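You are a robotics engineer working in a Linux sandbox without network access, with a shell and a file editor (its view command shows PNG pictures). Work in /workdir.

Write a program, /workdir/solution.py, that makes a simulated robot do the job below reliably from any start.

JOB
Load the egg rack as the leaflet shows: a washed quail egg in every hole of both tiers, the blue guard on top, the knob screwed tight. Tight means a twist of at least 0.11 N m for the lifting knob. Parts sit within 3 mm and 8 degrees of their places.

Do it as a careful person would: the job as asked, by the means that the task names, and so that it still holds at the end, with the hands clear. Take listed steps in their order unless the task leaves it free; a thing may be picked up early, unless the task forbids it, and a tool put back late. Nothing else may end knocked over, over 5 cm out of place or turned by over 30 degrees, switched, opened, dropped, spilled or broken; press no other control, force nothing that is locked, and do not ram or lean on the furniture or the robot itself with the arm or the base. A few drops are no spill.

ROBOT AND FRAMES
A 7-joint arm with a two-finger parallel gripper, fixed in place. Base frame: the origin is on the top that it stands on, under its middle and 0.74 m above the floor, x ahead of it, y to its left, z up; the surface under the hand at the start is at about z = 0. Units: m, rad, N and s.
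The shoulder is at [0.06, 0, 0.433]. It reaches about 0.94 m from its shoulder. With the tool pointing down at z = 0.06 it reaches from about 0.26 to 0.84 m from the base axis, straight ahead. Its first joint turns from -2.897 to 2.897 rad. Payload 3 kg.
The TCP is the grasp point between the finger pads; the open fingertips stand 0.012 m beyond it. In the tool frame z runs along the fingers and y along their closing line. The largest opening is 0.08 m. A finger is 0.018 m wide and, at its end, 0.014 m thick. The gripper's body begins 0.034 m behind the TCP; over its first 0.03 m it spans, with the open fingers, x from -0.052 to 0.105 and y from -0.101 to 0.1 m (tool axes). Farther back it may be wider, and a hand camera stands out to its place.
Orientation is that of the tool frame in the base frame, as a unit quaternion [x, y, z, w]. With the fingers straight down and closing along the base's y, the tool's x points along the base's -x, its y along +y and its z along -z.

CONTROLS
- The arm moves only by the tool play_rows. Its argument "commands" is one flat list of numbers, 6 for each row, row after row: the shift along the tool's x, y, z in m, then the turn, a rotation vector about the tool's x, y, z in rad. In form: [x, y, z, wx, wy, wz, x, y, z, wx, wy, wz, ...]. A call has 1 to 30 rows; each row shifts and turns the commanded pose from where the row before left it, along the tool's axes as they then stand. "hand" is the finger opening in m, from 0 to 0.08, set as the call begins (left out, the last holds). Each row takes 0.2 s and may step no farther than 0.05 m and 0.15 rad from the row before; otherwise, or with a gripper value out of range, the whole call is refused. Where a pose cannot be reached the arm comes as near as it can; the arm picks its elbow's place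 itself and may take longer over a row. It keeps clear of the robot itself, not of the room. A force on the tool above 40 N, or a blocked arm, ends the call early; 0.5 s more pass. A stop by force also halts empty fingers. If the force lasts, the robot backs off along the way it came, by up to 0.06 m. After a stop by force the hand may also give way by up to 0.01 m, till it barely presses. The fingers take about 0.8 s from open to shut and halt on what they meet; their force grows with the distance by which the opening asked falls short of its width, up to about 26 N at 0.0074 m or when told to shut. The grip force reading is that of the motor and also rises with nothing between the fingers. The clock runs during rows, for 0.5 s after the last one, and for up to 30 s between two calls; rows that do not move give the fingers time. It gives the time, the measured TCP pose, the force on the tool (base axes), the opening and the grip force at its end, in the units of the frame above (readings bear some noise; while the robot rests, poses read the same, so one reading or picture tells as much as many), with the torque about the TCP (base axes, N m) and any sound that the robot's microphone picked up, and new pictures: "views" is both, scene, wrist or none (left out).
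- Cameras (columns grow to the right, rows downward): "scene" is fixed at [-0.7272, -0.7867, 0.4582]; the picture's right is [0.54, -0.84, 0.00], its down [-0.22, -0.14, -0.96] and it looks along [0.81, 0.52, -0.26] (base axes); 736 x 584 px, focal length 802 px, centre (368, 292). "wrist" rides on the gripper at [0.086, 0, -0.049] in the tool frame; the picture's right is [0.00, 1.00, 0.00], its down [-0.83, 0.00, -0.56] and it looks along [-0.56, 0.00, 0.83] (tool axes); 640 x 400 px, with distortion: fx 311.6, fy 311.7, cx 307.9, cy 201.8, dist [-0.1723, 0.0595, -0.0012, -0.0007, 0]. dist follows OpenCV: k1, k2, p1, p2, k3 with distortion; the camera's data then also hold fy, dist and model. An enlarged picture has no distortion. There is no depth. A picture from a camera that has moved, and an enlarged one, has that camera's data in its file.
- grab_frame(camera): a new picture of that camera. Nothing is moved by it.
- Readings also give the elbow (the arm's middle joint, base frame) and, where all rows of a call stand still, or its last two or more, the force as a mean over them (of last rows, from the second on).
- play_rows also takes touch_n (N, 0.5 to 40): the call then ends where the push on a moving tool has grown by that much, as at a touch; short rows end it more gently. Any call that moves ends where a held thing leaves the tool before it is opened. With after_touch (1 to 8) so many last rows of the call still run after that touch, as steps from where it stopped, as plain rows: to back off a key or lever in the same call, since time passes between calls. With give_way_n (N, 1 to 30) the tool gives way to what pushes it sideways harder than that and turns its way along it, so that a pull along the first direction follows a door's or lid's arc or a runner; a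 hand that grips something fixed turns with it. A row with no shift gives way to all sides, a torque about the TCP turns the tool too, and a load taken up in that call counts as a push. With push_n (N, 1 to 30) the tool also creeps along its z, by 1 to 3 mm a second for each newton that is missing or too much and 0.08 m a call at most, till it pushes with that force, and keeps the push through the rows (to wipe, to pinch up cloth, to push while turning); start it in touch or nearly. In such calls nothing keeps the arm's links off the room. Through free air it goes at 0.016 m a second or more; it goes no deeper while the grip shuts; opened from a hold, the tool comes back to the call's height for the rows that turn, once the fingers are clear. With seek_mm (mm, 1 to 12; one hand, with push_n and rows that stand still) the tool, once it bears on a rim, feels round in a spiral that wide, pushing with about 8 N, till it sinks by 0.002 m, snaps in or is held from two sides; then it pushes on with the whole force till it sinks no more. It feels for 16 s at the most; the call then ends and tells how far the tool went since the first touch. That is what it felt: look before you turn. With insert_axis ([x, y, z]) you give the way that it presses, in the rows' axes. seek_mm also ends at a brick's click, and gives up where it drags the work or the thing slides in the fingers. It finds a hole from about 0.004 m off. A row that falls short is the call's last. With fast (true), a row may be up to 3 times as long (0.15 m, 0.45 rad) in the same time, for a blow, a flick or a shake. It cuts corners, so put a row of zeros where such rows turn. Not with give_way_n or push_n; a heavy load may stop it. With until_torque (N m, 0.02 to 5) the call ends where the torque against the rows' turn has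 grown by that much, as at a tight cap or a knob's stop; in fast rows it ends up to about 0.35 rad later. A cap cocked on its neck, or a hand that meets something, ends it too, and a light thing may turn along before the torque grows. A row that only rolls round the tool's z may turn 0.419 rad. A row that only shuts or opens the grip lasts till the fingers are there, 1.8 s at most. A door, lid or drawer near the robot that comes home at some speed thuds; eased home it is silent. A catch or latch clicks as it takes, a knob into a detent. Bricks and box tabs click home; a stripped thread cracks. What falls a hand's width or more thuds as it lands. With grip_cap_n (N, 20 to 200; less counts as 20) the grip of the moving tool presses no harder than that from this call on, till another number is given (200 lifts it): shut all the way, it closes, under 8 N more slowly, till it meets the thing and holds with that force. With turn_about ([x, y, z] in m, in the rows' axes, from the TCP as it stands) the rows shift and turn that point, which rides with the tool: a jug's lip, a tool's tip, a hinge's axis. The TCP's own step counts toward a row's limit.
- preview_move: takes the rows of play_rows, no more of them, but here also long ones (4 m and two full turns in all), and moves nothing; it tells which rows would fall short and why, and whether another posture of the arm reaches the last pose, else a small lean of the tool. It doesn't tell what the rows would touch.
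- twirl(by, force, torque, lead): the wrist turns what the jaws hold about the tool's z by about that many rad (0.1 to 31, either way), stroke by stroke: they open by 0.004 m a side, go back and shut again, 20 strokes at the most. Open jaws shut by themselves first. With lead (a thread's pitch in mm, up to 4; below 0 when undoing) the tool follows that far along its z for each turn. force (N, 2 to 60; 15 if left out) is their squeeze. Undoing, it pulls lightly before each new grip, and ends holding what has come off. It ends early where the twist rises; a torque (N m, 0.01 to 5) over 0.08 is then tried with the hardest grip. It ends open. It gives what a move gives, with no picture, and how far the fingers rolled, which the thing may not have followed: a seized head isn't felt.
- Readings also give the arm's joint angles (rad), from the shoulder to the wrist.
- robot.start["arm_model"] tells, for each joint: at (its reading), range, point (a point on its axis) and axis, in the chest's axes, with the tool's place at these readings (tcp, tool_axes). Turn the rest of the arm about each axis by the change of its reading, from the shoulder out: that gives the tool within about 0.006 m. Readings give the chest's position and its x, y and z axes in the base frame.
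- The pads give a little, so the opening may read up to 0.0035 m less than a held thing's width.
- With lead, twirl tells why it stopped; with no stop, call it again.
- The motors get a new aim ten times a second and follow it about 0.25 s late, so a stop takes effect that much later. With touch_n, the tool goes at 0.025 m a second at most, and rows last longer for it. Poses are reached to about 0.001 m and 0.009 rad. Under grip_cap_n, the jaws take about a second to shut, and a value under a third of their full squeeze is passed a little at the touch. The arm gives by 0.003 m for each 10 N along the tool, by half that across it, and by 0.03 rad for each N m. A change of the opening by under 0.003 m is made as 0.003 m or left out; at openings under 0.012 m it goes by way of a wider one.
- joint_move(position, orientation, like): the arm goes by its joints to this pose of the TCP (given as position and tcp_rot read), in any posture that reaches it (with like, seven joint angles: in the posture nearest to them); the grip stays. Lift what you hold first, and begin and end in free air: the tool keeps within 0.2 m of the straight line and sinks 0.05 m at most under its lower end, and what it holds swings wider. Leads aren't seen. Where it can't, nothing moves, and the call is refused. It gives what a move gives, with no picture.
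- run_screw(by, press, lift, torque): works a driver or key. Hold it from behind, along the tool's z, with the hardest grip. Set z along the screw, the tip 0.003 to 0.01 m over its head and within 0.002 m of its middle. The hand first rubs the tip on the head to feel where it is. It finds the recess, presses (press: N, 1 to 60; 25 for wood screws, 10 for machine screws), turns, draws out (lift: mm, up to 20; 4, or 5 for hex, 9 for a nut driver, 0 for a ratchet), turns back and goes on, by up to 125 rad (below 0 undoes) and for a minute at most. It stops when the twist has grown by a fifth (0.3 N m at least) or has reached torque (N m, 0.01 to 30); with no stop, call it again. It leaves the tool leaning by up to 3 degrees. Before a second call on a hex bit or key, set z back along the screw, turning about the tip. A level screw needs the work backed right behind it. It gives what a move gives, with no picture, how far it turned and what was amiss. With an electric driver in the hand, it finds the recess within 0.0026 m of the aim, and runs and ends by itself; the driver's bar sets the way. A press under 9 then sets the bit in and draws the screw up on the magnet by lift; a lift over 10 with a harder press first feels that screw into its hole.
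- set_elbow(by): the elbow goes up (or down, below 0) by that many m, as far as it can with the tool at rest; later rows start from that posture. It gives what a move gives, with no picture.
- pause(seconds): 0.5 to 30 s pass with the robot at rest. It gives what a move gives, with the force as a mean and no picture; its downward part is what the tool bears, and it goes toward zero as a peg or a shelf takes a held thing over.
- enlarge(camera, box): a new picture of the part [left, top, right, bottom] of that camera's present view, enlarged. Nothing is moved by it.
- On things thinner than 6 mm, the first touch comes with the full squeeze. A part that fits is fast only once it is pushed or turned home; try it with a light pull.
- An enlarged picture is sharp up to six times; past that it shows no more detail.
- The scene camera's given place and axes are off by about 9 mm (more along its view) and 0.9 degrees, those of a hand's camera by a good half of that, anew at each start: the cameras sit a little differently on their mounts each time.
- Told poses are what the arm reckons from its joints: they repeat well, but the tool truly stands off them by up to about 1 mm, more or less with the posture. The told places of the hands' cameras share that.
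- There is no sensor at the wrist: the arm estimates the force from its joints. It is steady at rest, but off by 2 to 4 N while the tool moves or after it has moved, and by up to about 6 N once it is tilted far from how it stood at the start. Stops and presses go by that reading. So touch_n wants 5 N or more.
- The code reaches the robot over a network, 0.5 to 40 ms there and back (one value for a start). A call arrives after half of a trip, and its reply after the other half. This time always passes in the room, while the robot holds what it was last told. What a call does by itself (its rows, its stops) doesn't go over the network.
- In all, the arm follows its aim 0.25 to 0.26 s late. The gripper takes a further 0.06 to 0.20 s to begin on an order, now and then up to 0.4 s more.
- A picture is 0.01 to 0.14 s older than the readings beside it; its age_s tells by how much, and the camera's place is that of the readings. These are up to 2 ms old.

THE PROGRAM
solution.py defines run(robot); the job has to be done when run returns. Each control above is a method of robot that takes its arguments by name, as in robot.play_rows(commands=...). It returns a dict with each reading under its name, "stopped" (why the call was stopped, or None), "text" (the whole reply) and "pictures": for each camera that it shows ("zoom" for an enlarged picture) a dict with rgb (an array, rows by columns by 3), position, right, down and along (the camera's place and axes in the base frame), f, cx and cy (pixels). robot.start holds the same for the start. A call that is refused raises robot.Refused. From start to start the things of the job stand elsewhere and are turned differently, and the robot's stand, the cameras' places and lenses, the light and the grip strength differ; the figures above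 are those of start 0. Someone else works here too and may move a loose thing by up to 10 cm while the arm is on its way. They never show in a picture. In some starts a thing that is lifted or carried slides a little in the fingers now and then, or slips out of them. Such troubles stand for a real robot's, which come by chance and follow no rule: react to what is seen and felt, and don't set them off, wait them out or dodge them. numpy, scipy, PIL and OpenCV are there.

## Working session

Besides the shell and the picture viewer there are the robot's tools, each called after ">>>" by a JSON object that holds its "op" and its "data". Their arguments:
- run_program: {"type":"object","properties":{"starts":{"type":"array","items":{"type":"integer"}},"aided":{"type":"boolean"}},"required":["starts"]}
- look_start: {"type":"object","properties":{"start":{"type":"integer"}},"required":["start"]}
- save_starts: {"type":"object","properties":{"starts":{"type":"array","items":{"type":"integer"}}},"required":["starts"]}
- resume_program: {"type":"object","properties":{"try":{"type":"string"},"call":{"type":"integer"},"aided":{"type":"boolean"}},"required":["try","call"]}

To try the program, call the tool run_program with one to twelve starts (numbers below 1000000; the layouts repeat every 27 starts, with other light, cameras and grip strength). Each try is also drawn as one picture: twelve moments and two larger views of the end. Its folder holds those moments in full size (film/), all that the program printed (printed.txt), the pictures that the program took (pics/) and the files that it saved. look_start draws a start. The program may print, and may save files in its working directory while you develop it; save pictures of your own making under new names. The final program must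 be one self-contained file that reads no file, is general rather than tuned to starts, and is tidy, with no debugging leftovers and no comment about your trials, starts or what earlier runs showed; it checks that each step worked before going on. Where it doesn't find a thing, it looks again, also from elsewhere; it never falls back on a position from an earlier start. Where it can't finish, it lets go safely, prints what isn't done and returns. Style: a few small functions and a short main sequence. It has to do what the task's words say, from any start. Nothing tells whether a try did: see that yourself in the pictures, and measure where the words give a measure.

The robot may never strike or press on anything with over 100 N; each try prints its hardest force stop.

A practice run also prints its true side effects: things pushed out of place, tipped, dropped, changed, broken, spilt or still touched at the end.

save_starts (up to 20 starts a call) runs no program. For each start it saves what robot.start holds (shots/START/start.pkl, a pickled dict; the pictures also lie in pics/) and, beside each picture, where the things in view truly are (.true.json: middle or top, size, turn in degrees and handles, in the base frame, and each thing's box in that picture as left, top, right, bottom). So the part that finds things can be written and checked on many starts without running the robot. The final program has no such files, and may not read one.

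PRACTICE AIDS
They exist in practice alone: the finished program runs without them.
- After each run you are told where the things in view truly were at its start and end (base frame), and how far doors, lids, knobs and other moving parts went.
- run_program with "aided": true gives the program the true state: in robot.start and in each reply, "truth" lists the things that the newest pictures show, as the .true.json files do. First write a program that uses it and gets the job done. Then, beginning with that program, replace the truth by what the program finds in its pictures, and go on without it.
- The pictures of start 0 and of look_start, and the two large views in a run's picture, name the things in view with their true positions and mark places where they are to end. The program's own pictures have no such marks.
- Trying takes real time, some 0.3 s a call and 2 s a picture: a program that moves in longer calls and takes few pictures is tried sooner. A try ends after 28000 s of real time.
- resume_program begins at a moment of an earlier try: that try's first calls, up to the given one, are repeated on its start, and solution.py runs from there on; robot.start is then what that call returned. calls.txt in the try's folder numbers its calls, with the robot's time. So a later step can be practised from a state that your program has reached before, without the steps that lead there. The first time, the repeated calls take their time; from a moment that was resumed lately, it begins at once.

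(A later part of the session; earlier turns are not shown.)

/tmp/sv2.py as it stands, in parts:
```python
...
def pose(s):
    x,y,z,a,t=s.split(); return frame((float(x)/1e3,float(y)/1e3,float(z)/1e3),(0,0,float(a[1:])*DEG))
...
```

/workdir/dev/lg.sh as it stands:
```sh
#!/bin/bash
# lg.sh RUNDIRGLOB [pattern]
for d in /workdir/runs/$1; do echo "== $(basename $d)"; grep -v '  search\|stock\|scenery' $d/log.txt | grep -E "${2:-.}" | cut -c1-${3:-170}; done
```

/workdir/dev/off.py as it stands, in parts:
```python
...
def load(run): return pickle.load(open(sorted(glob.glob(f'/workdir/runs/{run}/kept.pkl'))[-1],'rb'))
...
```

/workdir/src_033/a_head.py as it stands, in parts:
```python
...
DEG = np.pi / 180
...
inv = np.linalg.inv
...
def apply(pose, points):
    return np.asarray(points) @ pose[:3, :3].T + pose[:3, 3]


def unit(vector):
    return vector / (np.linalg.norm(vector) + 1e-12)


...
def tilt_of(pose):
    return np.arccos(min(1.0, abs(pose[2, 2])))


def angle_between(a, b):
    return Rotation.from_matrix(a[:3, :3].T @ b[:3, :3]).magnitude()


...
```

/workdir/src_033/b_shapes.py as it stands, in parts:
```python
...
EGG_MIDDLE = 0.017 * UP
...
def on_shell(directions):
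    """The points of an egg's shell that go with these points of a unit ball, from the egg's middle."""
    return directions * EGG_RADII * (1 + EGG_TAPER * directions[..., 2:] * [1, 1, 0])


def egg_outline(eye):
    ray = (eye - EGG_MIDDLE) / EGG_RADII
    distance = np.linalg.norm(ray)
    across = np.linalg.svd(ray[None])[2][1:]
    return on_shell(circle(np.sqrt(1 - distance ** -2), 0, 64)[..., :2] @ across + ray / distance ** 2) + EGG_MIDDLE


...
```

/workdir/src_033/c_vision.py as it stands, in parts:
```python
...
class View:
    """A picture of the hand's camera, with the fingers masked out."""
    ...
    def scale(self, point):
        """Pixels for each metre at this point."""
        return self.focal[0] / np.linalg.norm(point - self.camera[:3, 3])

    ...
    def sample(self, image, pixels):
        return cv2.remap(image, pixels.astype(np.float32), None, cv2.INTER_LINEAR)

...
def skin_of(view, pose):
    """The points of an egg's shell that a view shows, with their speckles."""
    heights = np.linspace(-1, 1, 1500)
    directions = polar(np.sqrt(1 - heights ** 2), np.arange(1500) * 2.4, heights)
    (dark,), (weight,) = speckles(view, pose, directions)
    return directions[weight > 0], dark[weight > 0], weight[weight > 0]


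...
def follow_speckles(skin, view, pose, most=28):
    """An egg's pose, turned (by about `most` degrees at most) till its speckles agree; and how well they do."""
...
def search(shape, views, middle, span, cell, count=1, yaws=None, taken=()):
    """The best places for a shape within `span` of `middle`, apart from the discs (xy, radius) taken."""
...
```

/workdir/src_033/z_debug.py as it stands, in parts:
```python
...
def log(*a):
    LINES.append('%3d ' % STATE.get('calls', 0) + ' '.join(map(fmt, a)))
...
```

```bash
cd /workdir && dev/lg.sh '072_start315' . 170 | head -150
```

```text
== 072_start315
 49   calib view 0.91
 49   calib view 0.90
 49   calib view 0.92
 49   calib view 0.85
 49   calib view 0.91
 49   calib view 0.92
 49 calib first 0.09 0.08
 49 calib rms 0.08 6 5 0.15 [-4.33 -2.65 1.01] [-0.42 0.28 0.36] [-0.00 0.03 -0.01 0.01 0.01 -0.04 -0.01]
 62 TROUBLE can't find the egg
 86 post (391.1 221.8 0.0 y12.2 t0.0) 0.53 pic 19,20,21
 86 grasp tier 0.78 0.69 (243.4 -125.6 10.0 y25.8 t0.0) yaw 300.00 lean 45.00 [-0.60 0.49 -0.00 2.49 -0.00 0.95 -0.00] offset 0
 90 sight tier (243.1 -126.1 10.0 y25.5 t0.0) match 0.91 moved 0.59 pic 22
 93   at grasp [0.26 -0.07 0.78] [1.30 -0.10 0.30]
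 94   gripped 20.20 [1.30 -0.20 0.40]
 95 place 0.70 [0.80 0.40 -0.05 2.23 -0.35 1.25 -0.27]
104 sight rack (390.5 221.2 0.0 y12.2 t0.0) match 0.67 moved 0.85 pic 23
107   fits 0.66 0.66
107 held tier shift [-0.30 -0.40 0.32] turn [-0.04 -0.04 -0.10] match 0.66 width 20.20 pic 24
111 NOTE play_rows ["stopped in row 1: touch [391.60 223.70 57.80]
111   lowered tier [0.31 0.04 -0.08] [1.20 -0.40 -0.80]
116 placed tier [0.66 0.21 0.00] 0.77 pic 25
116 grasp egg 1.21 1.08 (214.2 428.7 13.0 y0.0 t0.0) yaw 40.00 lean 20.00 [1.12 0.55 0.04 2.19 0.20 0.72 0.29] offset 0
121 sight egg (212.9 430.3 13.0 y0.0 t0.0) match 0.67 moved 2.03 pic 26
124   at grasp [-0.36 0.66 0.29] [0.70 -2.20 -0.50]
125   gripped 25.30 [2.10 -1.70 -0.60]
126 place 0.72 [0.38 0.16 0.23 2.75 -1.22 0.40 -0.66]
131 sight rack (391.0 221.7 0.0 y11.7 t0.0) match 0.84 moved 0.64 pic 27
133   fits 0.75 0.75
133 held egg shift [-0.23 0.20 -0.25] turn [0.00 0.00 0.00] match 0.75 width 25.30 pic 28
136   lowered egg [0.04 0.61 -0.29] [2.30 -0.80 0.30]
141 placed egg [0.32 0.57 0.00] 0.83 pic 29
141   speckles 0.62 (345.6 213.0 19.0 y101.0 t2.1)
146 placed egg [-0.34 0.33 0.00] 0.82 pic 30
146   speckles 0.77 (344.2 212.8 19.1 y101.5 t4.5)
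146 grasp egg 1.68 1.11 (344.2 212.8 19.1 y101.5 t4.5) yaw 40.00 lean 20.00 [1.67 0.45 -0.72 2.79 0.13 0.08 -1.62] offset 0
152 sight egg (344.8 212.9 19.1 y101.5 t4.5) match 0.77 moved 0.61 pic 31
152   speckles 0.62 (345.4 212.9 19.0 y101.5 t2.5)
152   raised 0.19
155   at grasp [-0.98 -0.02 -0.26] [1.20 -1.60 -1.50]
156   gripped 25.20 [1.10 -1.60 -1.30]
157 TROUBLE the egg stood askew
160 place 0.82 [1.93 0.38 -1.09 2.86 -0.16 0.10 -1.40]
165 sight rack (391.0 221.5 0.0 y10.8 t0.0) match 0.81 moved 0.20 pic 33
167   fits 0.74 0.74
167 held egg shift [0.43 -0.37 0.42] turn [0.00 0.00 -0.00] match 0.74 width 25.20 pic 34
170   lowered egg [-0.15 -0.44 0.45] [1.40 -1.70 0.60]
175 placed egg [0.21 0.38 0.00] 0.82 pic 35
175   speckles 0.63 (346.5 213.5 19.0 y99.0 t1.6)
181 placed egg [-0.76 0.51 0.00] 0.83 pic 36
181   speckles 0.78 (344.9 213.4 19.0 y99.0 t0.5)
181 grasp egg 1.15 1.09 (214.2 376.7 13.0 y0.0 t0.0) yaw 40.00 lean 20.00 [1.08 0.47 0.04 2.35 0.20 0.64 0.24] offset 0
186 sight egg (213.0 379.1 13.0 y0.0 t0.0) match 0.78 moved 2.66 pic 37
189   at grasp [-0.22 0.00 0.52] [2.20 0.10 -0.80]
190   gripped 25.30 [1.20 -0.50 -0.50]
191 place 0.68 [0.78 0.18 -0.27 2.71 1.02 0.47 0.59]
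196 sight rack (391.2 221.4 0.0 y10.0 t0.0) match 0.77 moved 0.23 pic 38
198   fits 0.71 0.71
198 held egg shift [0.04 -0.07 0.25] turn [-0.00 0.00 0.00] match 0.71 width 25.30 pic 39
201   lowered egg [0.53 -0.08 -0.32] [0.60 1.80 0.60]
206 placed egg [0.77 -0.14 0.00] 0.78 pic 40
206   speckles 0.74 (375.6 177.2 19.0 y-97.9 t3.2)
206 grasp egg 1.59 1.02 (375.6 177.2 19.0 y-97.9 t3.2) yaw 40.00 lean 20.00 [-0.43 0.44 0.68 2.69 0.09 0.26 1.16] offset 0
212 sight egg (375.5 177.2 19.0 y-97.9 t3.2) match 0.77 moved 0.11 pic 41
212   speckles 0.72 (375.5 177.1 19.0 y-97.9 t3.6)
212   raised 0.58
215   at grasp [0.50 -0.34 -0.40] [1.00 -0.90 1.00]
216   gripped 25.20 [0.80 -0.10 -0.30]
217 TROUBLE the egg stood askew
220 place 0.94 [-0.72 0.35 1.06 2.82 0.27 0.16 1.26]
225 sight rack (391.4 221.4 0.0 y11.2 t0.0) match 0.76 moved 0.20 pic 43
227   fits 0.70 0.70
227 held egg shift [-0.11 0.32 -0.48] turn [0.00 0.00 0.00] match 0.70 width 25.20 pic 44
230   lowered egg [-0.59 0.03 0.15] [0.20 -0.10 0.10]
235 placed egg [-0.23 -0.01 0.00] 0.78 pic 45
235   speckles 0.68 (376.2 177.5 19.0 y-110.0 t1.1)
241 placed egg [-0.55 0.28 0.00] 0.84 pic 46
241   speckles 0.68 (375.9 178.2 19.0 y-110.5 t0.5)
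247 placed egg [-0.20 -0.10 0.00] 0.79 pic 47
247   speckles 0.69 (376.0 177.5 19.0 y-110.0 t1.4)
252 placed egg [-0.66 -0.10 0.00] 0.84 pic 48
252   speckles 0.64 (375.7 177.8 19.0 y-112.5 t0.5)
252   far 0.78 4 (374.6 178.3 19.5 y-110.4 t5.0)
252   speckles 0.68 (376.2 177.8 19.4 y-110.4 t0.8)
252   speckles 0.68 (375.8 178.1 19.4 y-110.4 t0.4)
252   speckles 0.69 (376.2 177.7 19.4 y-110.4 t0.8)
252   speckles 0.64 (375.8 177.7 19.4 y-111.9 t0.4)
252 grasp egg 1.00 0.89 (264.2 534.7 13.0 y0.0 t0.0) yaw 40.00 lean 10.00 [1.16 0.69 0.02 1.92 0.10 0.69 0.39] offset 0
256 sight egg (263.9 535.4 13.0 y0.0 t0.0) match 0.77 moved 0.71 pic 49
259   at grasp [-0.07 0.55 0.01] [1.00 -0.70 -0.80]
260   gripped 25.30 [1.70 -1.30 -1.20]
261 place 0.89 [0.76 0.23 -0.04 2.63 -0.24 0.43 -0.46]
266 sight rack (391.1 221.6 0.0 y11.1 t0.0) match 0.79 moved 0.41 pic 50
268   fits 0.74 0.74
268 held egg shift [0.03 0.19 0.07] turn [-0.00 -0.00 0.00] match 0.74 width 25.30 pic 51
271   lowered egg [0.12 -0.53 0.19] [0.60 -1.10 -0.20]
276 placed egg [-0.19 0.09 0.00] 0.79 pic 52
276   speckles 0.77 (361.7 258.1 19.1 y42.9 t5.4)
276 grasp egg 1.60 0.87 (361.7 258.1 19.1 y42.9 t5.4) yaw 40.00 lean 20.00 [0.87 0.38 -0.09 2.52 -0.37 0.45 -0.31] offset 0
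281 sight egg (361.8 257.8 19.1 y42.9 t5.4) match 0.84 moved 0.25 pic 53
281   speckles 0.77 (361.7 258.2 19.1 y43.8 t6.3)
284   at grasp [-0.46 0.19 0.50] [0.60 -2.30 -0.40]
285   gripped 25.20 [2.00 -1.00 -0.20]
286 TROUBLE the egg stood askew
289 place 0.52 [0.81 0.27 -0.05 2.53 -0.32 0.65 -0.35]
294 sight rack (391.0 221.6 0.0 y11.1 t0.0) match 0.81 moved 0.07 pic 55
296   fits 0.75 0.72
296 held egg shift [-0.33 -1.91 1.38] turn [0.00 0.00 -0.00] match 0.75 width 25.20 pic 56
299   lowered egg [0.37 -0.90 0.22] [2.10 -4.10 4.50]
304 placed egg [0.60 0.46 0.00] 0.84 pic 57
304   speckles 0.75 (361.5 256.2 19.0 y40.5 t1.6)
304 grasp egg 0.78 0.74 (214.2 534.7 13.0 y0.0 t0.0) yaw 80.00 lean 10.00 [1.30 0.67 -0.00 1.96 -0.02 0.68 -0.08] offset 0
309 sight egg (212.4 534.9 13.0 y0.0 t0.0) match 0.80 moved 1.73 pic 58
312   at grasp [0.12 -0.53 0.13] [0.70 -1.20 -0.20]
313   gripped 25.30 [1.70 -1.10 -0.90]
314 place 0.77 [0.44 0.25 0.03 2.59 0.17 0.46 0.32]
319 sight rack (391.1 221.5 0.0 y10.6 t0.0) match 0.77 moved 0.10 pic 59
321   fits 0.74 0.74
321 held egg shift [-0.07 0.00 -0.29] turn [0.00 0.00 -0.00] match 0.74 width 25.30 pic 60
324   lowered egg [-0.14 -0.42 -0.49] [0.00 -0.80 0.90]
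329 placed egg [-0.02 -0.40 0.00] 0.81 pic 61
329   speckles 0.62 (419.6 194.3 21.2 y-94.2 t29.7)
334 placed egg [-0.12 -0.36 0.00] 0.81 pic 62
334   speckles 0.62 (419.2 194.1 21.2 y-94.5 t29.4)
339 placed egg [0.05 -0.40 0.00] 0.67 pic 63
339   speckles 0.36 (420.7 197.7 22.1 y-97.6 t35.3)
343 placed egg [0.08 -0.23 0.00] 0.79 pic 64
343   speckles 0.40 (422.7 195.1 20.9 y-122.2 t27.3)
343   far 0.68 4 (420.4 184.7 19.1 y-75.3 t4.9)
343   speckles 0.67 (419.1 191.6 19.8 y-86.4 t16.7)
343   speckles 0.66 (418.8 191.7 19.8 y-86.5 t16.8)
343   speckles 0.38 (421.2 186.0 19.1 y-82.5 t0.8)
343   speckles 0.45 (422.6 189.5 19.3 y-76.0 t10.1)
343 grasp egg 2.57 0.74 (419.1 191.6 19.8 y-86.4 t16.7) yaw 60.00 lean 10.00 [-0.46 0.51 0.67 2.54 0.20 0.39 0.42] offset 0
347 sight egg (419.2 191.2 19.8 y-86.4 t16.7) match 0.76 moved 0.41 pic 65
347   speckles 0.48 (419.5 188.8 19.3 y-84.7 t9.6)
347   raised 6.44
350   at grasp [0.30 -0.71 0.24] [0.90 0.00 -0.50]
351   gripped 25.30 [0.40 -0.60 0.60]
352 TROUBLE the egg stood askew
355 place 0.43 [-0.03 0.25 0.44 2.62 0.04 0.43 0.73]
360 sight rack (391.3 221.7 0.0 y11.3 t0.0) match 0.80 moved 0.30 pic 67
362   fits 0.65 0.59
362 held egg shift [2.46 -0.88 -2.36] turn [-0.00 -0.00 -0.00] match 0.65 width 25.30 pic 68
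365   lowered egg [-0.17 -0.62 -0.65] [0.30 -1.40 0.00]
370 placed egg [-0.66 0.75 0.00] 0.70 pic 69
370   speckles 0.60 (419.6 185.2 19.3 y-77.0 t9.9)
375 placed egg [-0.57 0.84 0.00] 0.71 pic 70
375   speckles 0.58 (419.4 185.4 19.2 y-78.0 t9.3)
380 placed egg [-0.20 1.24 0.00] 0.79 pic 71
```

```bash
cd /workdir && dev/lg.sh '072_start315' 'TROUBLE|sight rack|post|NOTE|far ' 150 | sed -n 1,200p | cut -c1-110; ls dev; cat dev/sheetp.py
```

```text
== 072_start315
 62 TROUBLE can't find the egg
 86 post (391.1 221.8 0.0 y12.2 t0.0) 0.53 pic 19,20,21
104 sight rack (390.5 221.2 0.0 y12.2 t0.0) match 0.67 moved 0.85 pic 23
111 NOTE play_rows ["stopped in row 1: touch [391.60 223.70 57.80]
131 sight rack (391.0 221.7 0.0 y11.7 t0.0) match 0.84 moved 0.64 pic 27
157 TROUBLE the egg stood askew
165 sight rack (391.0 221.5 0.0 y10.8 t0.0) match 0.81 moved 0.20 pic 33
196 sight rack (391.2 221.4 0.0 y10.0 t0.0) match 0.77 moved 0.23 pic 38
217 TROUBLE the egg stood askew
225 sight rack (391.4 221.4 0.0 y11.2 t0.0) match 0.76 moved 0.20 pic 43
252   far 0.78 4 (374.6 178.3 19.5 y-110.4 t5.0)
266 sight rack (391.1 221.6 0.0 y11.1 t0.0) match 0.79 moved 0.41 pic 50
286 TROUBLE the egg stood askew
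294 sight rack (391.0 221.6 0.0 y11.1 t0.0) match 0.81 moved 0.07 pic 55
319 sight rack (391.1 221.5 0.0 y10.6 t0.0) match 0.77 moved 0.10 pic 59
343   far 0.68 4 (420.4 184.7 19.1 y-75.3 t4.9)
352 TROUBLE the egg stood askew
360 sight rack (391.3 221.7 0.0 y11.3 t0.0) match 0.80 moved 0.30 pic 67
386   far 0.77 4 (420.9 181.1 20.4 y-64.2 t21.5)
396 TROUBLE the egg stood askew
404 sight rack (391.1 221.3 0.0 y8.8 t0.0) match 0.81 moved 0.38 pic 75
424   far 0.79 4 (418.3 182.8 19.6 y-88.6 t8.5)
433 TROUBLE the egg stood askew
442 NOTE play_rows ["stopped in row 11: touch [212.80 535.10 39.10]
459 sight rack (391.4 221.5 0.0 y8.7 t0.0) match 0.84 moved 0.28 pic 84
487 sight rack (391.0 221.3 0.0 y8.6 t0.0) match 0.76 moved 0.38 pic 89
512   far 0.76 4 (406.7 265.2 19.5 y51.0 t5.4)
522 TROUBLE the egg stood askew
530 sight rack (391.0 221.5 0.0 y8.2 t0.0) match 0.76 moved 0.15 pic 97
554   far 0.77 4 (406.4 264.0 19.3 y59.7 t2.8)
568 sight rack (391.3 221.1 0.0 y8.8 t0.0) match 0.78 moved 0.45 pic 104
588 TROUBLE the egg stood askew
596 sight rack (391.2 221.4 0.0 y8.9 t0.0) match 0.76 moved 0.29 pic 109
635   far 0.80 4 (373.4 177.3 19.4 y-106.6 t5.7)
658   far 0.61 4 (424.0 184.2 19.4 y10.3 t14.0)
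667 TROUBLE the egg stood askew
675 sight rack (391.3 221.1 0.0 y8.9 t0.0) match 0.76 moved 0.29 pic 125
699   far 0.74 4 (418.8 184.6 19.2 y-24.9 t9.8)
710 TROUBLE the egg stood askew
718 sight rack (391.0 221.4 0.0 y11.4 t0.0) match 0.80 moved 0.40 pic 133
759   far 0.77 4 (404.8 263.1 19.0 y-8.6 t6.6)
769 TROUBLE the egg stood askew
777 sight rack (390.8 221.7 0.0 y11.2 t0.0) match 0.77 moved 0.31 pic 145
802   far 0.75 4 (407.6 266.3 19.2 y-9.2 t8.2)
812 TROUBLE the egg stood askew
820 sight rack (390.9 221.3 0.0 y12.9 t0.0) match 0.76 moved 0.42 pic 153
845   far 0.75 4 (401.8 264.7 19.3 y-17.1 t9.8)
855 TROUBLE the egg stood askew
880 sight rack (390.7 221.2 0.0 y12.8 t0.0) match 0.76 moved 0.20 pic 162
905   far 0.74 4 (404.2 262.5 19.2 y-172.4 t10.3)
915 TROUBLE the egg stood askew
923 sight rack (391.2 221.2 0.0 y14.1 t0.0) match 0.81 moved 0.54 pic 170
945   far 0.73 4 (403.6 265.7 18.5 y-85.2 t1.9)
954 TROUBLE the egg stood askew
964 sight rack (391.2 221.3 0.0 y13.9 t0.0) match 0.74 moved 0.06 pic 178
969 NOTE play_rows ["stopped in row 3: touch [400.70 267.40 44.00]
972 TROUBLE the egg does not come to rest in its place
980 NOTE play_rows ["stopped in row 11: touch [263.00 487.50 39.30]
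987 TROUBLE the egg lies another way than was thought
1005 sight rack (391.2 221.4 0.0 y14.8 t0.0) match 0.82 moved 0.15 pic 185
1025 TROUBLE the egg stood askew
1033 sight rack (391.1 221.5 0.0 y16.0 t0.0) match 0.82 moved 0.09 pic 190
1038 NOTE play_rows ["stopped in row 3: touch [402.60 267.80 45.20]
1078 TROUBLE the egg stood askew
1086 sight rack (391.1 221.4 0.0 y17.4 t0.0) match 0.77 moved 0.10 pic 200
1110   far 0.79 4 (385.7 177.5 20.1 y0.2 t11.8)
1119 TROUBLE the egg stood askew
1130 sight rack (390.9 221.7 0.0 y18.7 t0.0) match 0.75 moved 0.36 pic 208
1154   far 0.81 4 (389.1 176.6 21.3 y53.5 t25.5)
1165 TROUBLE the egg stood askew
1192 sight rack (391.1 221.4 0.0 y21.1 t0.0) match 0.75 moved 0.32 pic 217
1226   far 0.53 4 (426.5 189.3 19.0 y-43.5 t10.5)
1238 post (391.1 221.6 0.0 y21.5 t0.0) 0.64 pic 226,227,228
1253   far 0.50 4 (427.4 190.0 19.7 y-41.7 t8.8)
1253 TROUBLE can't see the egg in its place
1265 TROUBLE can't find the egg
1277 TROUBLE can't find the egg
1289 TROUBLE can't find the egg
1301 TROUBLE can't find the egg
1313 TROUBLE can't find the egg
1325 TROUBLE can't find the egg
1337 TROUBLE can't find the egg
1349 TROUBLE can't find the egg
1361 TROUBLE can't find the egg
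an210.py
an210b.py
an225.py
an225b.py
an225c.py
b_screw.sh
b_screw2.sh
blot.py
calib.pkl
calib_tail.py
check_end.py
creep.py
e1.py
e2.py
e3.py
ed.py
egglog.py
eggs.py
eggset.py
ends.py
exp_self.py
false_speck.py
final_a.py
final_b.py
final_c.py
fp.py
gaps.py
h14.npy
hand.py
harness.py
harness2.py
harness3.py
held2.pkl
held2.py
heldr.py
inhand.py
jcal.py
jcal2.py
jcal3.py
kin.py
layouts.txt
lg.sh
lgroll.sh
lib0.py
lint.py
meas.py
meas2.py
metric.pkl
metric.py
mk_resume.py
mk_resume2.py
mock.py
mock_extra.py
mockall.sh
mounts.pkl
multi.py
off.py
pass2.py
pics.py
recal.py
rel.py
resume_table.py
resume_table2.py
screw_tail.py
screw_tail2.py
sheet.py
sheetp.py
skin.py
skin2.py
skin3.py
skin4.py
skin5.py
skincases.pkl
slotstat.py
solution_keep.py
spin1.py
spin2.py
spin3.py
stock.py
sum.py
tilt.py
tilt2.py
truth_tail.py
tw.py
tw_tail.py
import sys, glob
from PIL import Image, ImageDraw
run, names = sys.argv[1], sys.argv[2].split(',')
cols = int(sys.argv[3]) if len(sys.argv) > 3 else 4
W, H = 400, 320
im = Image.new('RGB', (cols * W, ((len(names) + cols - 1) // cols) * H))
for k, n in enumerate(names):
    p = Image.open(glob.glob(f'/workdir/runs/{run}/pics/{int(n):03d}_*.png')[0]).convert('RGB'); p.thumbnail((W, H))
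    ImageDraw.Draw(p).text((4, 4), n, fill=(255, 255, 0))
    im.paste(p, (k % cols * W, k // cols * H))
im.save('/workdir/v/a.png')
```

```bash
cd /workdir && cat dev/sheet.py | head -40; cat > dev/kp.py <<'E'
import sys,pickle,cv2,numpy as np
K=pickle.load(open(f'/workdir/runs/{sys.argv[1]}/kept.pkl','rb'))['kept']
ids=[int(x) for x in sys.argv[2].split(',')]; cols=int(sys.argv[3]) if len(sys.argv)>3 else 4
W,H=(400,320) if len(sys.argv)<5 else (int(sys.argv[4]),int(int(sys.argv[4])*0.8))
S=np.zeros(((len(ids)+cols-1)//cols*H,cols*W,3),np.uint8)
for n,i in enumerate(ids):
    im=cv2.imdecode(K[i]['picture']['rgb'],1); s=min(W/im.shape[1],H/im.shape[0]); im=cv2.resize(im,None,fx=s,fy=s,interpolation=cv2.INTER_AREA)
    cv2.putText(im,str(i),(4,14),0,0.5,(255,255,0),1)
    S[n//cols*H:n//cols*H+im.shape[0],n%cols*W:n%cols*W+im.shape[1]]=im
cv2.imwrite('/workdir/v/a.png',S[...,::-1])
E
python3 dev/kp.py 072_start315 11,12,13,26,29,30,58,61,62,63,64,65
```

```text
import numpy as np, cv2
def sheet(name,ims,cols=3,s=1.0,labels=None,rgb=True):
    out=[]
    H=max(i.shape[0] for i in ims); W=max(i.shape[1] for i in ims)
    for k,im in enumerate(ims):
        if im.ndim==2: im=np.dstack([im]*3)
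        o=np.zeros((H,W,3),np.uint8); o[:im.shape[0],:im.shape[1]]=im[:,:,::-1] if rgb else im
        o=cv2.resize(o,None,fx=s,fy=s,interpolation=cv2.INTER_AREA)
        cv2.putText(o,str(labels[k] if labels else k),(4,16),0,0.55,(0,255,255),1,cv2.LINE_AA); out.append(o)
    while len(out)%cols: out.append(out[0]*0)
    cv2.imwrite(name,np.vstack([np.hstack(out[r:r+cols]) for r in range(0,len(out),cols)]))
```

View /workdir/v/a.png

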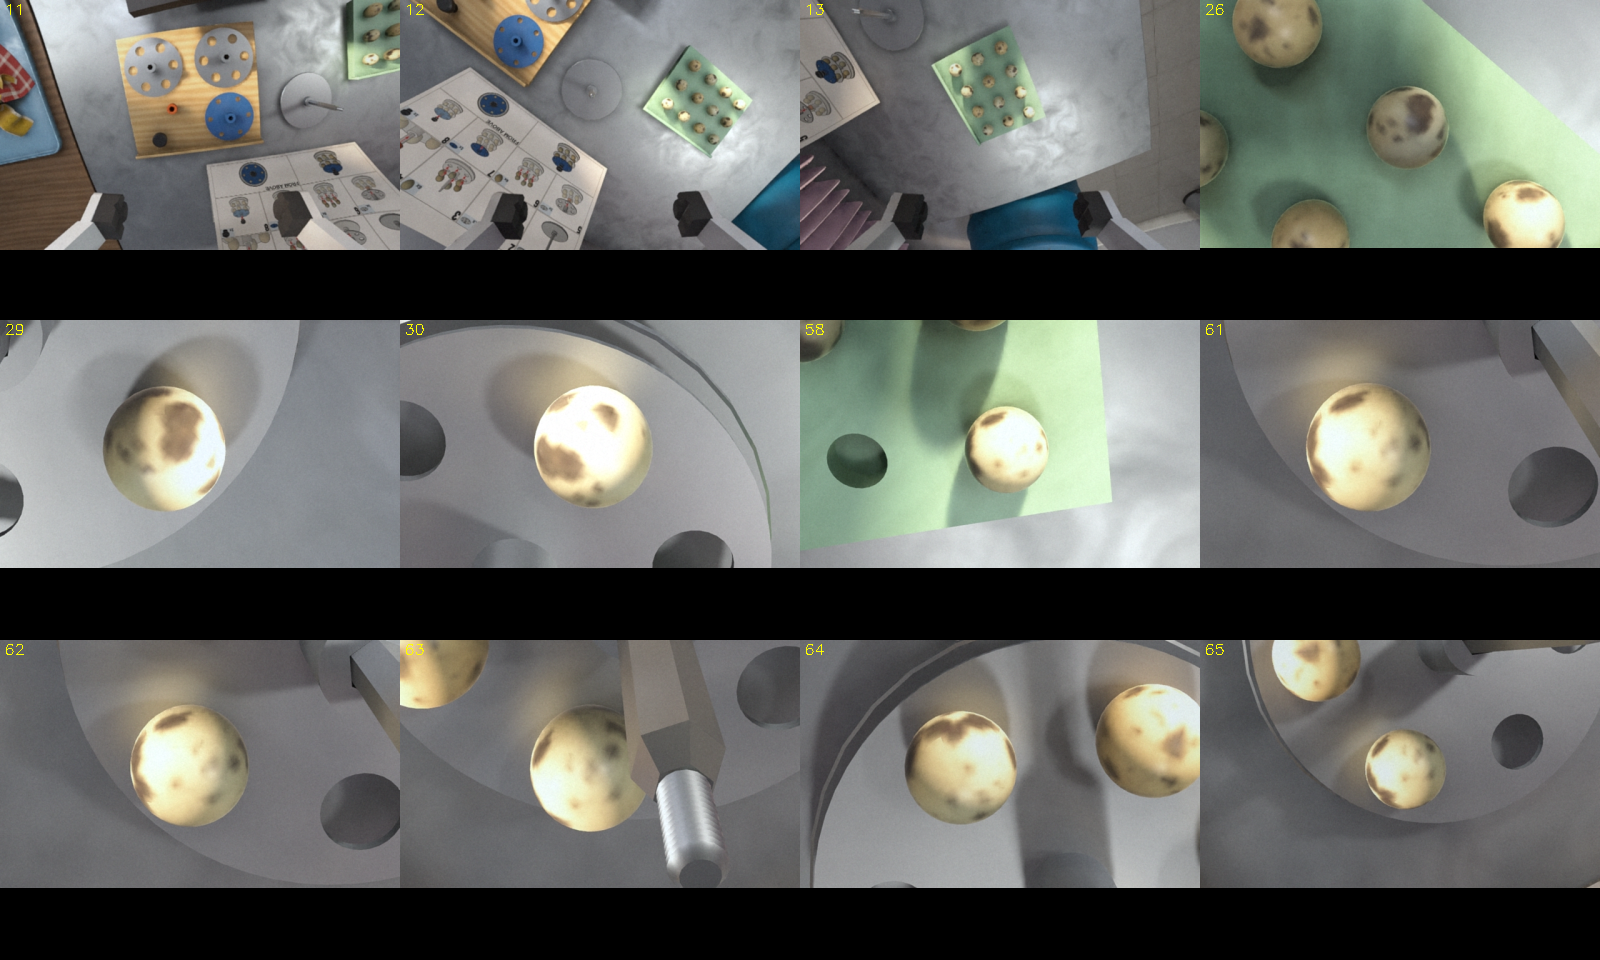

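```bash
cd /workdir && cat dev/skin5.py; cat dev/false_speck.py; ls runs/*/kept.pkl | wc -l; ls runs/*/kept.pkl | sed 's/runs.//;s/.kept.pkl//' | tr '\n' ' '; du -sh runs; df -h /workdir | tail -1; free -m
```

```text
exec(open('/workdir/dev/off.py').read())
import os
def log(*a): pass
def turned(pose, turn):
    middle = apply(pose, EGG_MIDDLE)
    return frame(middle, turn) @ frame(-middle) @ pose
heights = np.linspace(-1, 1, 1500)
DIRS = polar(np.sqrt(1 - heights ** 2), np.arange(1500) * 2.4, heights)
def image_old(view,pose):
    middle=apply(pose,EGG_MIDDLE)
    fine, coarse = (view.smoothed(blur * view.scale(middle))[..., 0] + 8 for blur in (0.0004, 0.0025))
    return np.clip(np.log(fine/coarse),-0.4,0.1)
def image_new(view,pose,top=0.03,low=-0.15,sig=0.0025,clip=0.0,fb=0.0004,ch=0):
    scale=view.scale(apply(pose,EGG_MIDDLE))
    rim=view.pixels(apply(pose,egg_outline(apply(inv(pose),view.camera[:3,3]))[:,0]))
    rim=rim.mean(0)+0.92*(rim-rim.mean(0))
    shell=cv2.fillConvexPoly(np.zeros(view.free.shape,np.float32),rim.astype(np.int32),1)*view.free
    fine=view.smoothed(fb*scale)
    fine=np.log((fine[...,0] if ch==0 else fine[...,0]-ch*fine[...,2]).clip(0)+8)
    blur=lambda x:cv2.GaussianBlur(x,(0,0),sig*scale)
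    norm=blur(shell)+1e-6
    coarse=blur(fine*shell)/norm
    for _ in range(2): coarse=blur(np.clip(fine,coarse+low,coarse+top)*shell)/norm
    return np.clip(fine-coarse,-0.4,clip)*shell
def speck(view,img,pose,turns=np.eye(3)[None],f0=0.45):
    middle, turns = apply(pose, EGG_MIDDLE), (turns @ pose[:3, :3]).transpose(0, 2, 1)
    pixels = view.pixels(on_shell(DIRS)*SC @ turns + middle)
    facing = DIRS @ turns @ unit(view.camera[:3, 3] - middle)
    return view.sample(img,pixels), np.clip((facing - f0) * RAMP, 0, 1) * view.sample(view.free, pixels)
def track(skin, view, img, pose, stages,f0,ny=2):
    for step, count in stages:
        ticks = np.arange(-count, count + 1) * step * DEG
        turns = np.stack(np.meshgrid(ticks, ticks, ticks[count - ny:count + ny + 1]*YS), -1).reshape(-1, 3)
        seen, weight = speck(view, img, pose, Rotation.from_rotvec(turns).as_matrix(),f0)
        weight = weight * skin[1] + 1e-9
        a, b = (x - np.sum(x * weight, 1, keepdims=True) / weight.sum(1, keepdims=True) for x in (seen, skin[0]))
        scores = np.sum(a * b * weight, 1) / np.sqrt(np.sum(a * a * weight, 1) * np.sum(b * b * weight, 1) + 1e-9)
        pose = fit(EGG, turned(pose, turns[scores.argmax()]), [view], windows=FINE[2:])[0]
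    return pose, scores.max(), weight[scores.argmax()].sum()
YS=1; SC=1; RAMP=4
ST=((4, 5), (1.5, 3), (1, 3), (0.5, 3), (0.5, 3))
if __name__=='__main__' and len(sys.argv)>1:
  V=eval(sys.argv[1]); R={k:[] for k in V}
  for name,i,m,a,b,t in pickle.load(open('/workdir/dev/skincases.pkl','rb')):
    if t>25: continue
    va=view_of(a,m); p=a['marks'][0][1]; pa=fit(EGG,scan(EGG,round_about(p,0.004),[va],0.0005),[va])[0]
    vb=view_of(b,m); p=b['marks'][0][1]; pb,mt=fit(EGG,scan(EGG,round_about(p,0.003),[vb],0.0005),[vb])
    for k,kw in V.items():
        kw=dict(kw); f0=kw.pop('f0',0.45); ny=kw.pop('ny',2); YS=kw.pop('ys',1); SC=np.array(kw.pop('sc',(1,1,1))); RAMP=kw.pop('ramp',4); f=image_old if k.startswith('old') else (lambda v,p:image_new(v,p,**kw))
        q,s,w=track(speck(va,f(va,pa),pa,f0=f0),vb,f(vb,pb),pb,ST,f0,ny)
        R[k].append((t,tilt_of(q)/DEG,s,int(name[-2:]),i))
  for k in V:
    r=np.array(R[k]); e=r[:,1]-r[:,0]
    print(k,'n',len(r),'bias %.2f rms %.2f'%(e.mean(),np.sqrt((e**2).mean())),'score pct',np.percentile(r[:,2],[0,2,10,50]),'worst',[(int(x[3]),int(x[4]),int(x[0]),round(x[1],1),round(x[2],2)) for x in r[np.argsort(-abs(e))[:6]].tolist()])
import pickle,sys,re,types,numpy as np,cv2
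src=''.join(open('/workdir/src/'+f).read() for f in ('a_head.py','b_shapes.py','c_vision.py'))
def log(*a): pass
exec(src)
K=pickle.load(open('/workdir/runs/067_start308/kept.pkl','rb'))['kept']
def view_of(k):
    p=dict(k['picture']); p['rgb']=cv2.imdecode(p['rgb'],1)
    return View(p,types.SimpleNamespace(joints=k['joints'],pose=k['tool'],opening=k['opening']),k['mount'])
ims=[]
for i in (89,90,93,96):
    v=view_of(K[i]); pose=K[i]['marks'][0][1]
    ims.append(cv2.resize(v.rgb[...,::-1].astype(np.uint8),(350,350)))
    print(i,matches(EGG,[pose],v), [ (t['centre'],t['tilt']) for t in K[i]['truth'] if 'quail' in t['name'] and abs(t['centre'][0]-0.301)<0.01 and t['centre'][2]>0.06][:1])
    for yaw in range(0,360,60):
        print('   ',yaw,round(fit(EGG,rolled(pose,polar(45*DEG,yaw*DEG)),[v],windows=FINE[1:])[1],2),end='')
    print()
cv2.imwrite('/workdir/v/b.png',np.hstack(ims))
175
007_start18 008_start18 008_start20 008_start3 009_start20 009_start3 011_start0 011_start1 011_start2 011_start5 011_start6 011_start7 012_start0 012_start2 013_start0 013_start1 013_start2 013_start6 013_start7 013_start8 014_start0 014_start1 014_start6 014_start7 015_start0 015_start10 015_start11 015_start3 015_start4 015_start9 018_start10 018_start12 018_start13 018_start15 018_start16 018_start20 018_start22 018_start23 021_start29 021_start32 021_start35 021_start41 021_start42 021_start44 021_start45 021_start46 021_start48 021_start51 021_start52 021_start53 022_start29 022_start35 022_start42 022_start45 022_start48 022_start52 022_start57 022_start60 022_start63 022_start66 022_start70 022_start75 023_start10 023_start12 023_start3 023_start5 023_start57 023_start70 024_start10 024_start12 024_start2 024_start5 024_start70 025_start10 025_start12 025_start2 025_start5 025_start57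 026_start100 026_start101 026_start102 026_start103 026_start104 026_start105 026_start106 026_start107 026_start35 026_start57 026_start70 026_start98 041_start100 041_start101 041_start102 041_start103 041_start104 041_start105 041_start106 041_start107 041_start35 041_start57 041_start70 041_start98 042_start57 043_start103 044_start57 045_start103 046_start103 047_start103 048_start101 049_start101 050_start103 051_start108 051_start109 051_start110 051_start112 051_start113 051_start114 051_start115 051_start117 051_start118 051_start119 051_start120 051_start121 053_start210 053_start212 053_start213 053_start214 053_start215 053_start216 054_start210 054_start212 054_start213 054_start214 054_start215 054_start216 055_start210 055_start212 055_start213 055_start217 055_start218 055_start219 058_start102 058_start118 058_start119 058_start213 058_start225 058_start63 059_start102 059_start210 059_start213 059_start222 059_start224 059_start225 059_start228 059_start63 060_start224 061_start224 062_start224 063_start224 064_start224 065_start224 066_start224 067_start224 067_start300 067_start301 067_start302 067_start303 067_start304 067_start305 067_start306 067_start307 067_start308 072_start313 072_start315 072_start342 15G	runs
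/dev/vda        252G   17G   65G  21% /
               total        used        free      shared  buff/cache   available
Mem:            3984         399        3113          13         766        3585
Swap:              0           0           0
```

```bash
cd /workdir && python3 - <<'E'
import pickle,cv2,numpy as np
K=pickle.load(open('runs/072_start315/kept.pkl','rb'))['kept']
for i in (26,29,30,58,61):
    k=K[i]; im=cv2.imdecode(k['picture']['rgb'],1); print(i,im.shape,[(im[...,c]>=250).mean().round(3) for c in range(3)], [ (m[0]) for m in k['marks']])
print([t for t in K[61]['truth'] if 'quail' in t['name']])
ims=[]
for i in (26,29,30,58,61):
    im=cv2.imdecode(K[i]['picture']['rgb'],1); h,w=im.shape[:2]; c=im[h//2-130:h//2+130,w//2-130:w//2+130]
    ims.append(np.vstack([np.dstack([c[...,j]]*3) for j in range(3)]))
cv2.imwrite('v/a.png',np.hstack(ims))
E
```

```text
26 (397, 640, 3) [np.float64(0.0), np.float64(0.013), np.float64(0.0)] ['egg']
29 (397, 640, 3) [np.float64(0.0), np.float64(0.01), np.float64(0.014)] ['egg']
30 (397, 640, 3) [np.float64(0.061), np.float64(0.054), np.float64(0.034)] ['egg']
58 (397, 640, 3) [np.float64(0.002), np.float64(0.056), np.float64(0.011)] ['egg']
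61 (397, 640, 3) [np.float64(0.0), np.float64(0.019), np.float64(0.002)] ['egg']
[{'name': 'washed quail egg', 'centre': [0.421, 0.186, 0.036], 'size': [0.027, 0.027, 0.034], 'yaw': -171.0, 'tilt': 0, 'foot_top_z': [0.019, 0.052]}, {'name': 'washed quail egg', 'centre': [0.213, 0.483, 0.03], 'size': [0.027, 0.027, 0.034], 'yaw': -1.0, 'tilt': 0, 'foot_top_z': [0.013, 0.047]}, {'name': 'washed quail egg', 'centre': [0.345, 0.213, 0.036], 'size': [0.027, 0.027, 0.034], 'yaw': -172.0, 'tilt': 2, 'foot_top_z': [0.018, 0.053]}, {'name': 'washed quail egg', 'centre': [0.376, 0.178, 0.036], 'size': [0.027, 0.027, 0.034], 'yaw': 67.0, 'tilt': 1, 'foot_top_z': [0.019, 0.053]}, {'name': 'washed quail egg', 'centre': [0.361, 0.256, 0.036], 'size': [0.027, 0.027, 0.034], 'yaw': -53.0, 'tilt': 6, 'foot_top_z': [0.017, 0.054]}, {'name': 'washed quail egg', 'centre': [0.265, 0.483, 0.03], 'size': [0.027, 0.027, 0.034], 'yaw': -1.0, 'tilt': 0, 'foot_top_z': [0.013, 0.047]}, {'name': 'washed quail egg', 'centre': [0.265, 0.431, 0.03], 'size': [0.027, 0.027, 0.034], 'yaw': 89.0, 'tilt': 0, 'foot_top_z': [0.013, 0.047]}, {'name': 'washed quail egg', 'centre': [0.265, 0.379, 0.03], 'size': [0.027, 0.027, 0.034], 'yaw': 180.0, 'tilt': 0, 'foot_top_z': [0.013, 0.047]}, {'name': 'washed quail egg', 'centre': [0.316, 0.535, 0.03], 'size': [0.027, 0.027, 0.034], 'yaw': -92.0, 'tilt': 0, 'foot_top_z': [0.013, 0.047]}, {'name': 'washed quail egg', 'centre': [0.317, 0.483, 0.03], 'size': [0.027, 0.027, 0.034], 'yaw': -1.0, 'tilt': 0, 'foot_top_z': [0.013, 0.047]}, {'name': 'washed quail egg', 'centre': [0.317, 0.431, 0.03], 'size': [0.027, 0.027, 0.034], 'yaw': 89.0, 'tilt': 0, 'foot_top_z': [0.013, 0.047]}, {'name': 'washed quail egg', 'centre': [0.317, 0.379, 0.03], 'size': [0.027, 0.027, 0.034],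 'yaw': 179.0, 'tilt': 0, 'foot_top_z': [0.013, 0.047]}]
```

View /workdir/v/a.png

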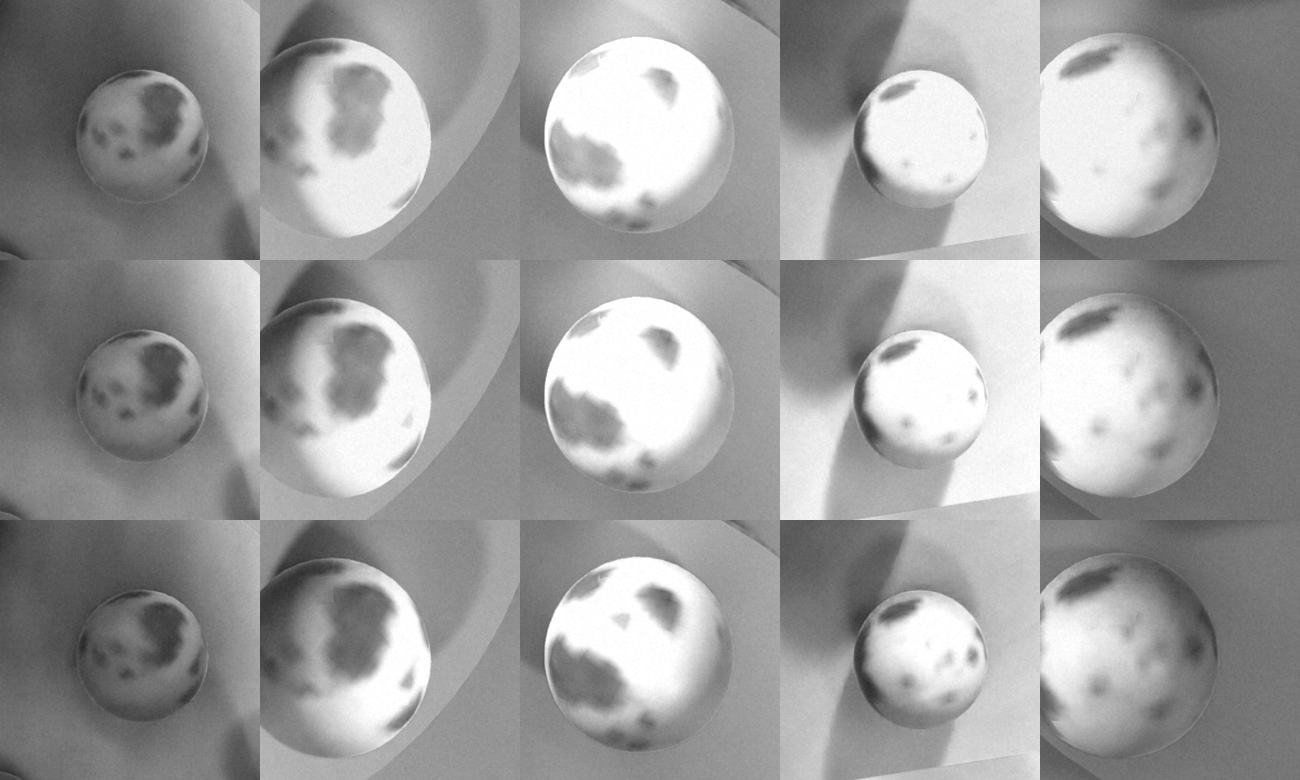

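```bash
cd /workdir && cat > dev/sk_build.py <<'E'
import pickle,glob,re,numpy as np,sys
cases=[]
for f in sorted(glob.glob('/workdir/runs/0[5-9]*/kept.pkl')):
    d=f.rsplit('/',1)[0]; name=d.split('/')[-1]
    K=pickle.load(open(f,'rb'))['kept']
    if not any(k['truth'] for k in K): continue
    board=None; n=0; moved=False
    for l in open(d+'/log.txt'):
        m=re.search(r' (sight|placed) egg .* pic (\d+)$',l)
        if not m: continue
        k=K[int(m[2])]; pose=k['marks'][0][1]
        if m[1]=='sight':
            board=(int(m[2]),k) if pose[2,3]<0.016 and pose[2,2]>0.999 else None; first=True; seen=None
            continue
        if board is None or not k['truth']: continue
        if seen is None: seen=pose
        if np.linalg.norm((seen-pose)[:3,3])>0.006: board=None; continue
        mid=pose[:3,3]+[0,0,0.017]
        T=[t for t in k['truth'] if 'quail' in t['name'] and np.linalg.norm(t['centre']-mid)<0.005]
        if not T: continue
        s=lambda k:{x:k[x] for x in ('picture','tool','joints','opening','mount','marks')}
        cases.append((name,board[0],int(m[2]),first,s(board[1]),s(k),T[0]['tilt'])); first=False; n+=1
    print(name,n,end='; ',flush=True)
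pickle.dump(cases,open('/workdir/dev/sk_cases.pkl','wb')); print(len(cases))
E
python3 dev/sk_build.py; ls -la dev/sk_cases.pkl
```

```text
050_start103 0; Traceback (most recent call last):
  File "/workdir/dev/sk_build.py", line 22, in <module>
    cases.append((name,board[0],int(m[2]),first,s(board[1]),s(k),T[0]['tilt'])); first=False; n+=1
                                                ~^^^^^^^^^^
  File "/workdir/dev/sk_build.py", line 21, in <lambda>
    s=lambda k:{x:k[x] for x in ('picture','tool','joints','opening','mount','marks')}
                  ~^^^
KeyError: 'joints'
ls: cannot access 'dev/sk_cases.pkl': No such file or directory
```

```bash
cd /workdir && sed -i "s/s=lambda k:{x:k\[x\] for x/s=lambda k:{x:k.get(x) for x/" dev/sk_build.py && python3 dev/sk_build.py; ls -la dev/sk_cases.pkl
```

```text
050_start103 0; 051_start108 12; 051_start109 12; 051_start110 12; 051_start112 12; 051_start113 13; 051_start114 12; 051_start115 12; 051_start117 12; 051_start118 12; 051_start119 12; 051_start120 12; 051_start121 12; 053_start210 15; 053_start212 15; 053_start213 7; 053_start214 14; 053_start215 8; 053_start216 11; 054_start210 12; 054_start212 52; 054_start213 22; 054_start214 17; 054_start215 18; 054_start216 34; 055_start210 30; 055_start212 48; 055_start213 29; 055_start217 19; 055_start218 44; 055_start219 16; 058_start102 0; 058_start118 0; 058_start119 0; 058_start213 0; 058_start225 0; 058_start63 0; 059_start102 13; 059_start210 20; 059_start213 12; 059_start222 12; 059_start224 12; 059_start225 12; 059_start228 12; 059_start63 13; 060_start224 0; 061_start224 0; 063_start224 0; 064_start224 0; 065_start224 0; 066_start224 0; 067_start224 13; 067_start300 13; 067_start301 12; 067_start302 12; 067_start303 12; 067_start304 12; 067_start305 12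; 067_start306 13; 067_start307 15; 067_start308 12; 072_start313 12; 072_start315 21; 072_start342 12; 833
-rw-r--r-- 1 agent agent 373991073 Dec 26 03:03 dev/sk_cases.pkl
```

```bash
cd /workdir && cat > dev/sk_eval.py <<'E'
import pickle,sys,types,numpy as np,cv2
cv2.setNumThreads(1)
src=''.join(open('/workdir/src/'+f).read() for f in ('a_head.py','b_shapes.py','c_vision.py'))
def log(*a): pass
exec(src)
def view_of(k):
    p=dict(k['picture']); p['rgb']=cv2.imdecode(p['rgb'],1)
    return View(p,types.SimpleNamespace(joints=k['joints'],pose=k['tool'],opening=k['opening']),k['mount'])
OPT={}
def image(view,pose):
    key=repr(OPT)
    if getattr(view,'key',None)==key: return view.img
    s=view.scale(apply(pose,EGG_MIDDLE)); w=np.float32(OPT.get('w',(1,0,0)))
    g=view.rgb@w
    blur=lambda x,b:cv2.GaussianBlur(x,(0,0),max(0.6,b*s))
    fine=blur(g,OPT.get('fine',0.0004))+8
    if OPT.get('mask'):
        rim=view.pixels(apply(pose,egg_outline(apply(inv(pose),view.camera[:3,3]))[:,0])); rim=rim.mean(0)+0.92*(rim-rim.mean(0))
        shell=cv2.fillConvexPoly(np.zeros(view.free.shape,np.float32),rim.astype(np.int32),1)+1e-4
        coarse=blur(g*shell,OPT.get('coarse',0.0025))/blur(shell,OPT.get('coarse',0.0025))+8
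    elif OPT.get('close'):
        r=int(OPT['close']*s)|1
        coarse=blur(cv2.morphologyEx(fine,cv2.MORPH_CLOSE,cv2.getStructuringElement(cv2.MORPH_ELLIPSE,(r,r))),0.0006)
    else: coarse=blur(g,OPT.get('coarse',0.0025))+8
    view.img=np.clip(np.log(fine/coarse),*OPT.get('clip',(-0.4,0.1))).astype(np.float32); view.key=key
    return view.img
def speckles(view, pose, directions, turns=np.zeros((1, 3))):
    middle, turns = apply(pose, EGG_MIDDLE), (Rotation.from_rotvec(turns).as_matrix() @ pose[:3, :3]).transpose(0, 2, 1)
    pixels = view.pixels(on_shell(directions) @ turns + middle)
    facing = directions @ turns @ unit(view.camera[:3, 3] - middle)
    return view.sample(image(view,pose), pixels), np.clip((facing - OPT.get('f0',0.6)) * 4, 0, 1) * view.sample(view.free, pixels)
def one(c):
    global OPT
    name,ia,ib,first,a,b,t=c; va,vb=view_of(a),view_of(b); pa,pb=a['marks'][0][1],b['marks'][0][1]; out=[]
    for OPT in V.values():
        q,s=follow_speckles(skin_of(va,pa),vb,pb); out.append((tilt_of(q)/DEG,s,angle_between(q,pb)/DEG))
    return name,ia,ib,first,t,out
if __name__=='__main__':
    V=eval(sys.argv[1]); C=pickle.load(open('/workdir/dev/sk_cases.pkl','rb'))
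    C=[c for c in C if c[0][:3] not in ('053','054','055') and c[6]<25]
    C=[c for n,c in enumerate(C) if n%int(sys.argv[2])==0 or '315' in c[0] or not c[3]]
    from multiprocessing import Pool
    R=Pool(2).map(one,C,4)
    pickle.dump((V,R),open('/workdir/dev/sk_res.pkl','wb'))
    for j,k in enumerate(V):
        for lab,S in (('rest',[r for r in R if '315' not in r[0]]),('315 ',[r for r in R if '315' in r[0]])):
            t=np.array([r[4] for r in S]); m=np.array([r[5][j] for r in S]); e=m[:,0]-t
            print('%-8s'%k,lab,len(S),'bias %.2f rms %.2f mad %.2f'%(e.mean(),np.sqrt((e**2).mean()),np.median(abs(e))),'score',np.percentile(m[:,1],[0,2,10,50]).round(2),'worst',[(S[i][0][-3:],S[i][2],S[i][4],round(float(m[i,0]),1),round(float(m[i,1]),2)) for i in np.argsort(-abs(e))[:3]])
E
export OMP_NUM_THREADS=1 OPENBLAS_NUM_THREADS=1; time python3 dev/sk_eval.py "dict(red={},blue=dict(w=(0,0,1)),grey=dict(w=(.33,.33,.33)),gb=dict(w=(0,.3,.7)))" 2
```

```text
red      rest 208 bias 0.38 rms 1.11 mad 0.55 score [0.37 0.77 0.83 0.93] worst [('210', 104, 19, 28.7, 0.37), ('224', 110, 0, 2.8, 0.98), ('210', 125, 15, 12.4, 0.93)]
red      315  21 bias 17.41 rms 21.44 mad 23.35 score [0.32 0.34 0.38 0.62] worst [('315', 63, 0, 35.3, 0.36), ('315', 94, 1, 34.0, 0.32), ('315', 165, 5, 36.9, 0.63)]
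blue     rest 208 bias 0.50 rms 1.23 mad 0.59 score [0.5  0.59 0.76 0.87] worst [('210', 104, 19, 26.2, 0.5), ('304', 89, 0, 3.9, 0.78), ('307', 86, 13, 9.6, 0.77)]
blue     315  21 bias 4.16 rms 9.07 mad 2.11 score [0.35 0.38 0.47 0.7 ] worst [('315', 165, 5, 28.8, 0.62), ('315', 164, 5, 27.9, 0.62), ('315', 167, 5, 27.3, 0.61)]
grey     rest 208 bias 0.40 rms 1.11 mad 0.57 score [0.45 0.73 0.81 0.92] worst [('210', 104, 19, 27.4, 0.45), ('224', 110, 0, 2.8, 0.98), ('304', 89, 0, 2.8, 0.85)]
grey     315  21 bias 12.65 rms 18.50 mad 3.77 score [0.32 0.32 0.42 0.63] worst [('315', 93, 1, 43.5, 0.43), ('315', 94, 1, 34.4, 0.32), ('315', 165, 5, 35.8, 0.55)]
gb       rest 208 bias 0.44 rms 1.13 mad 0.56 score [0.49 0.65 0.79 0.9 ] worst [('210', 104, 19, 26.1, 0.49), ('304', 89, 0, 3.5, 0.81), ('114', 80, 1, 4.1, 0.6)]
gb       315  21 bias 7.65 rms 14.05 mad 2.53 score [0.33 0.35 0.45 0.71] worst [('315', 93, 1, 44.7, 0.5), ('315', 87, 7, 31.0, 0.45), ('315', 164, 5, 28.1, 0.62)]
real	2m6.066s
user	4m6.310s
sys	0m0.779s
```

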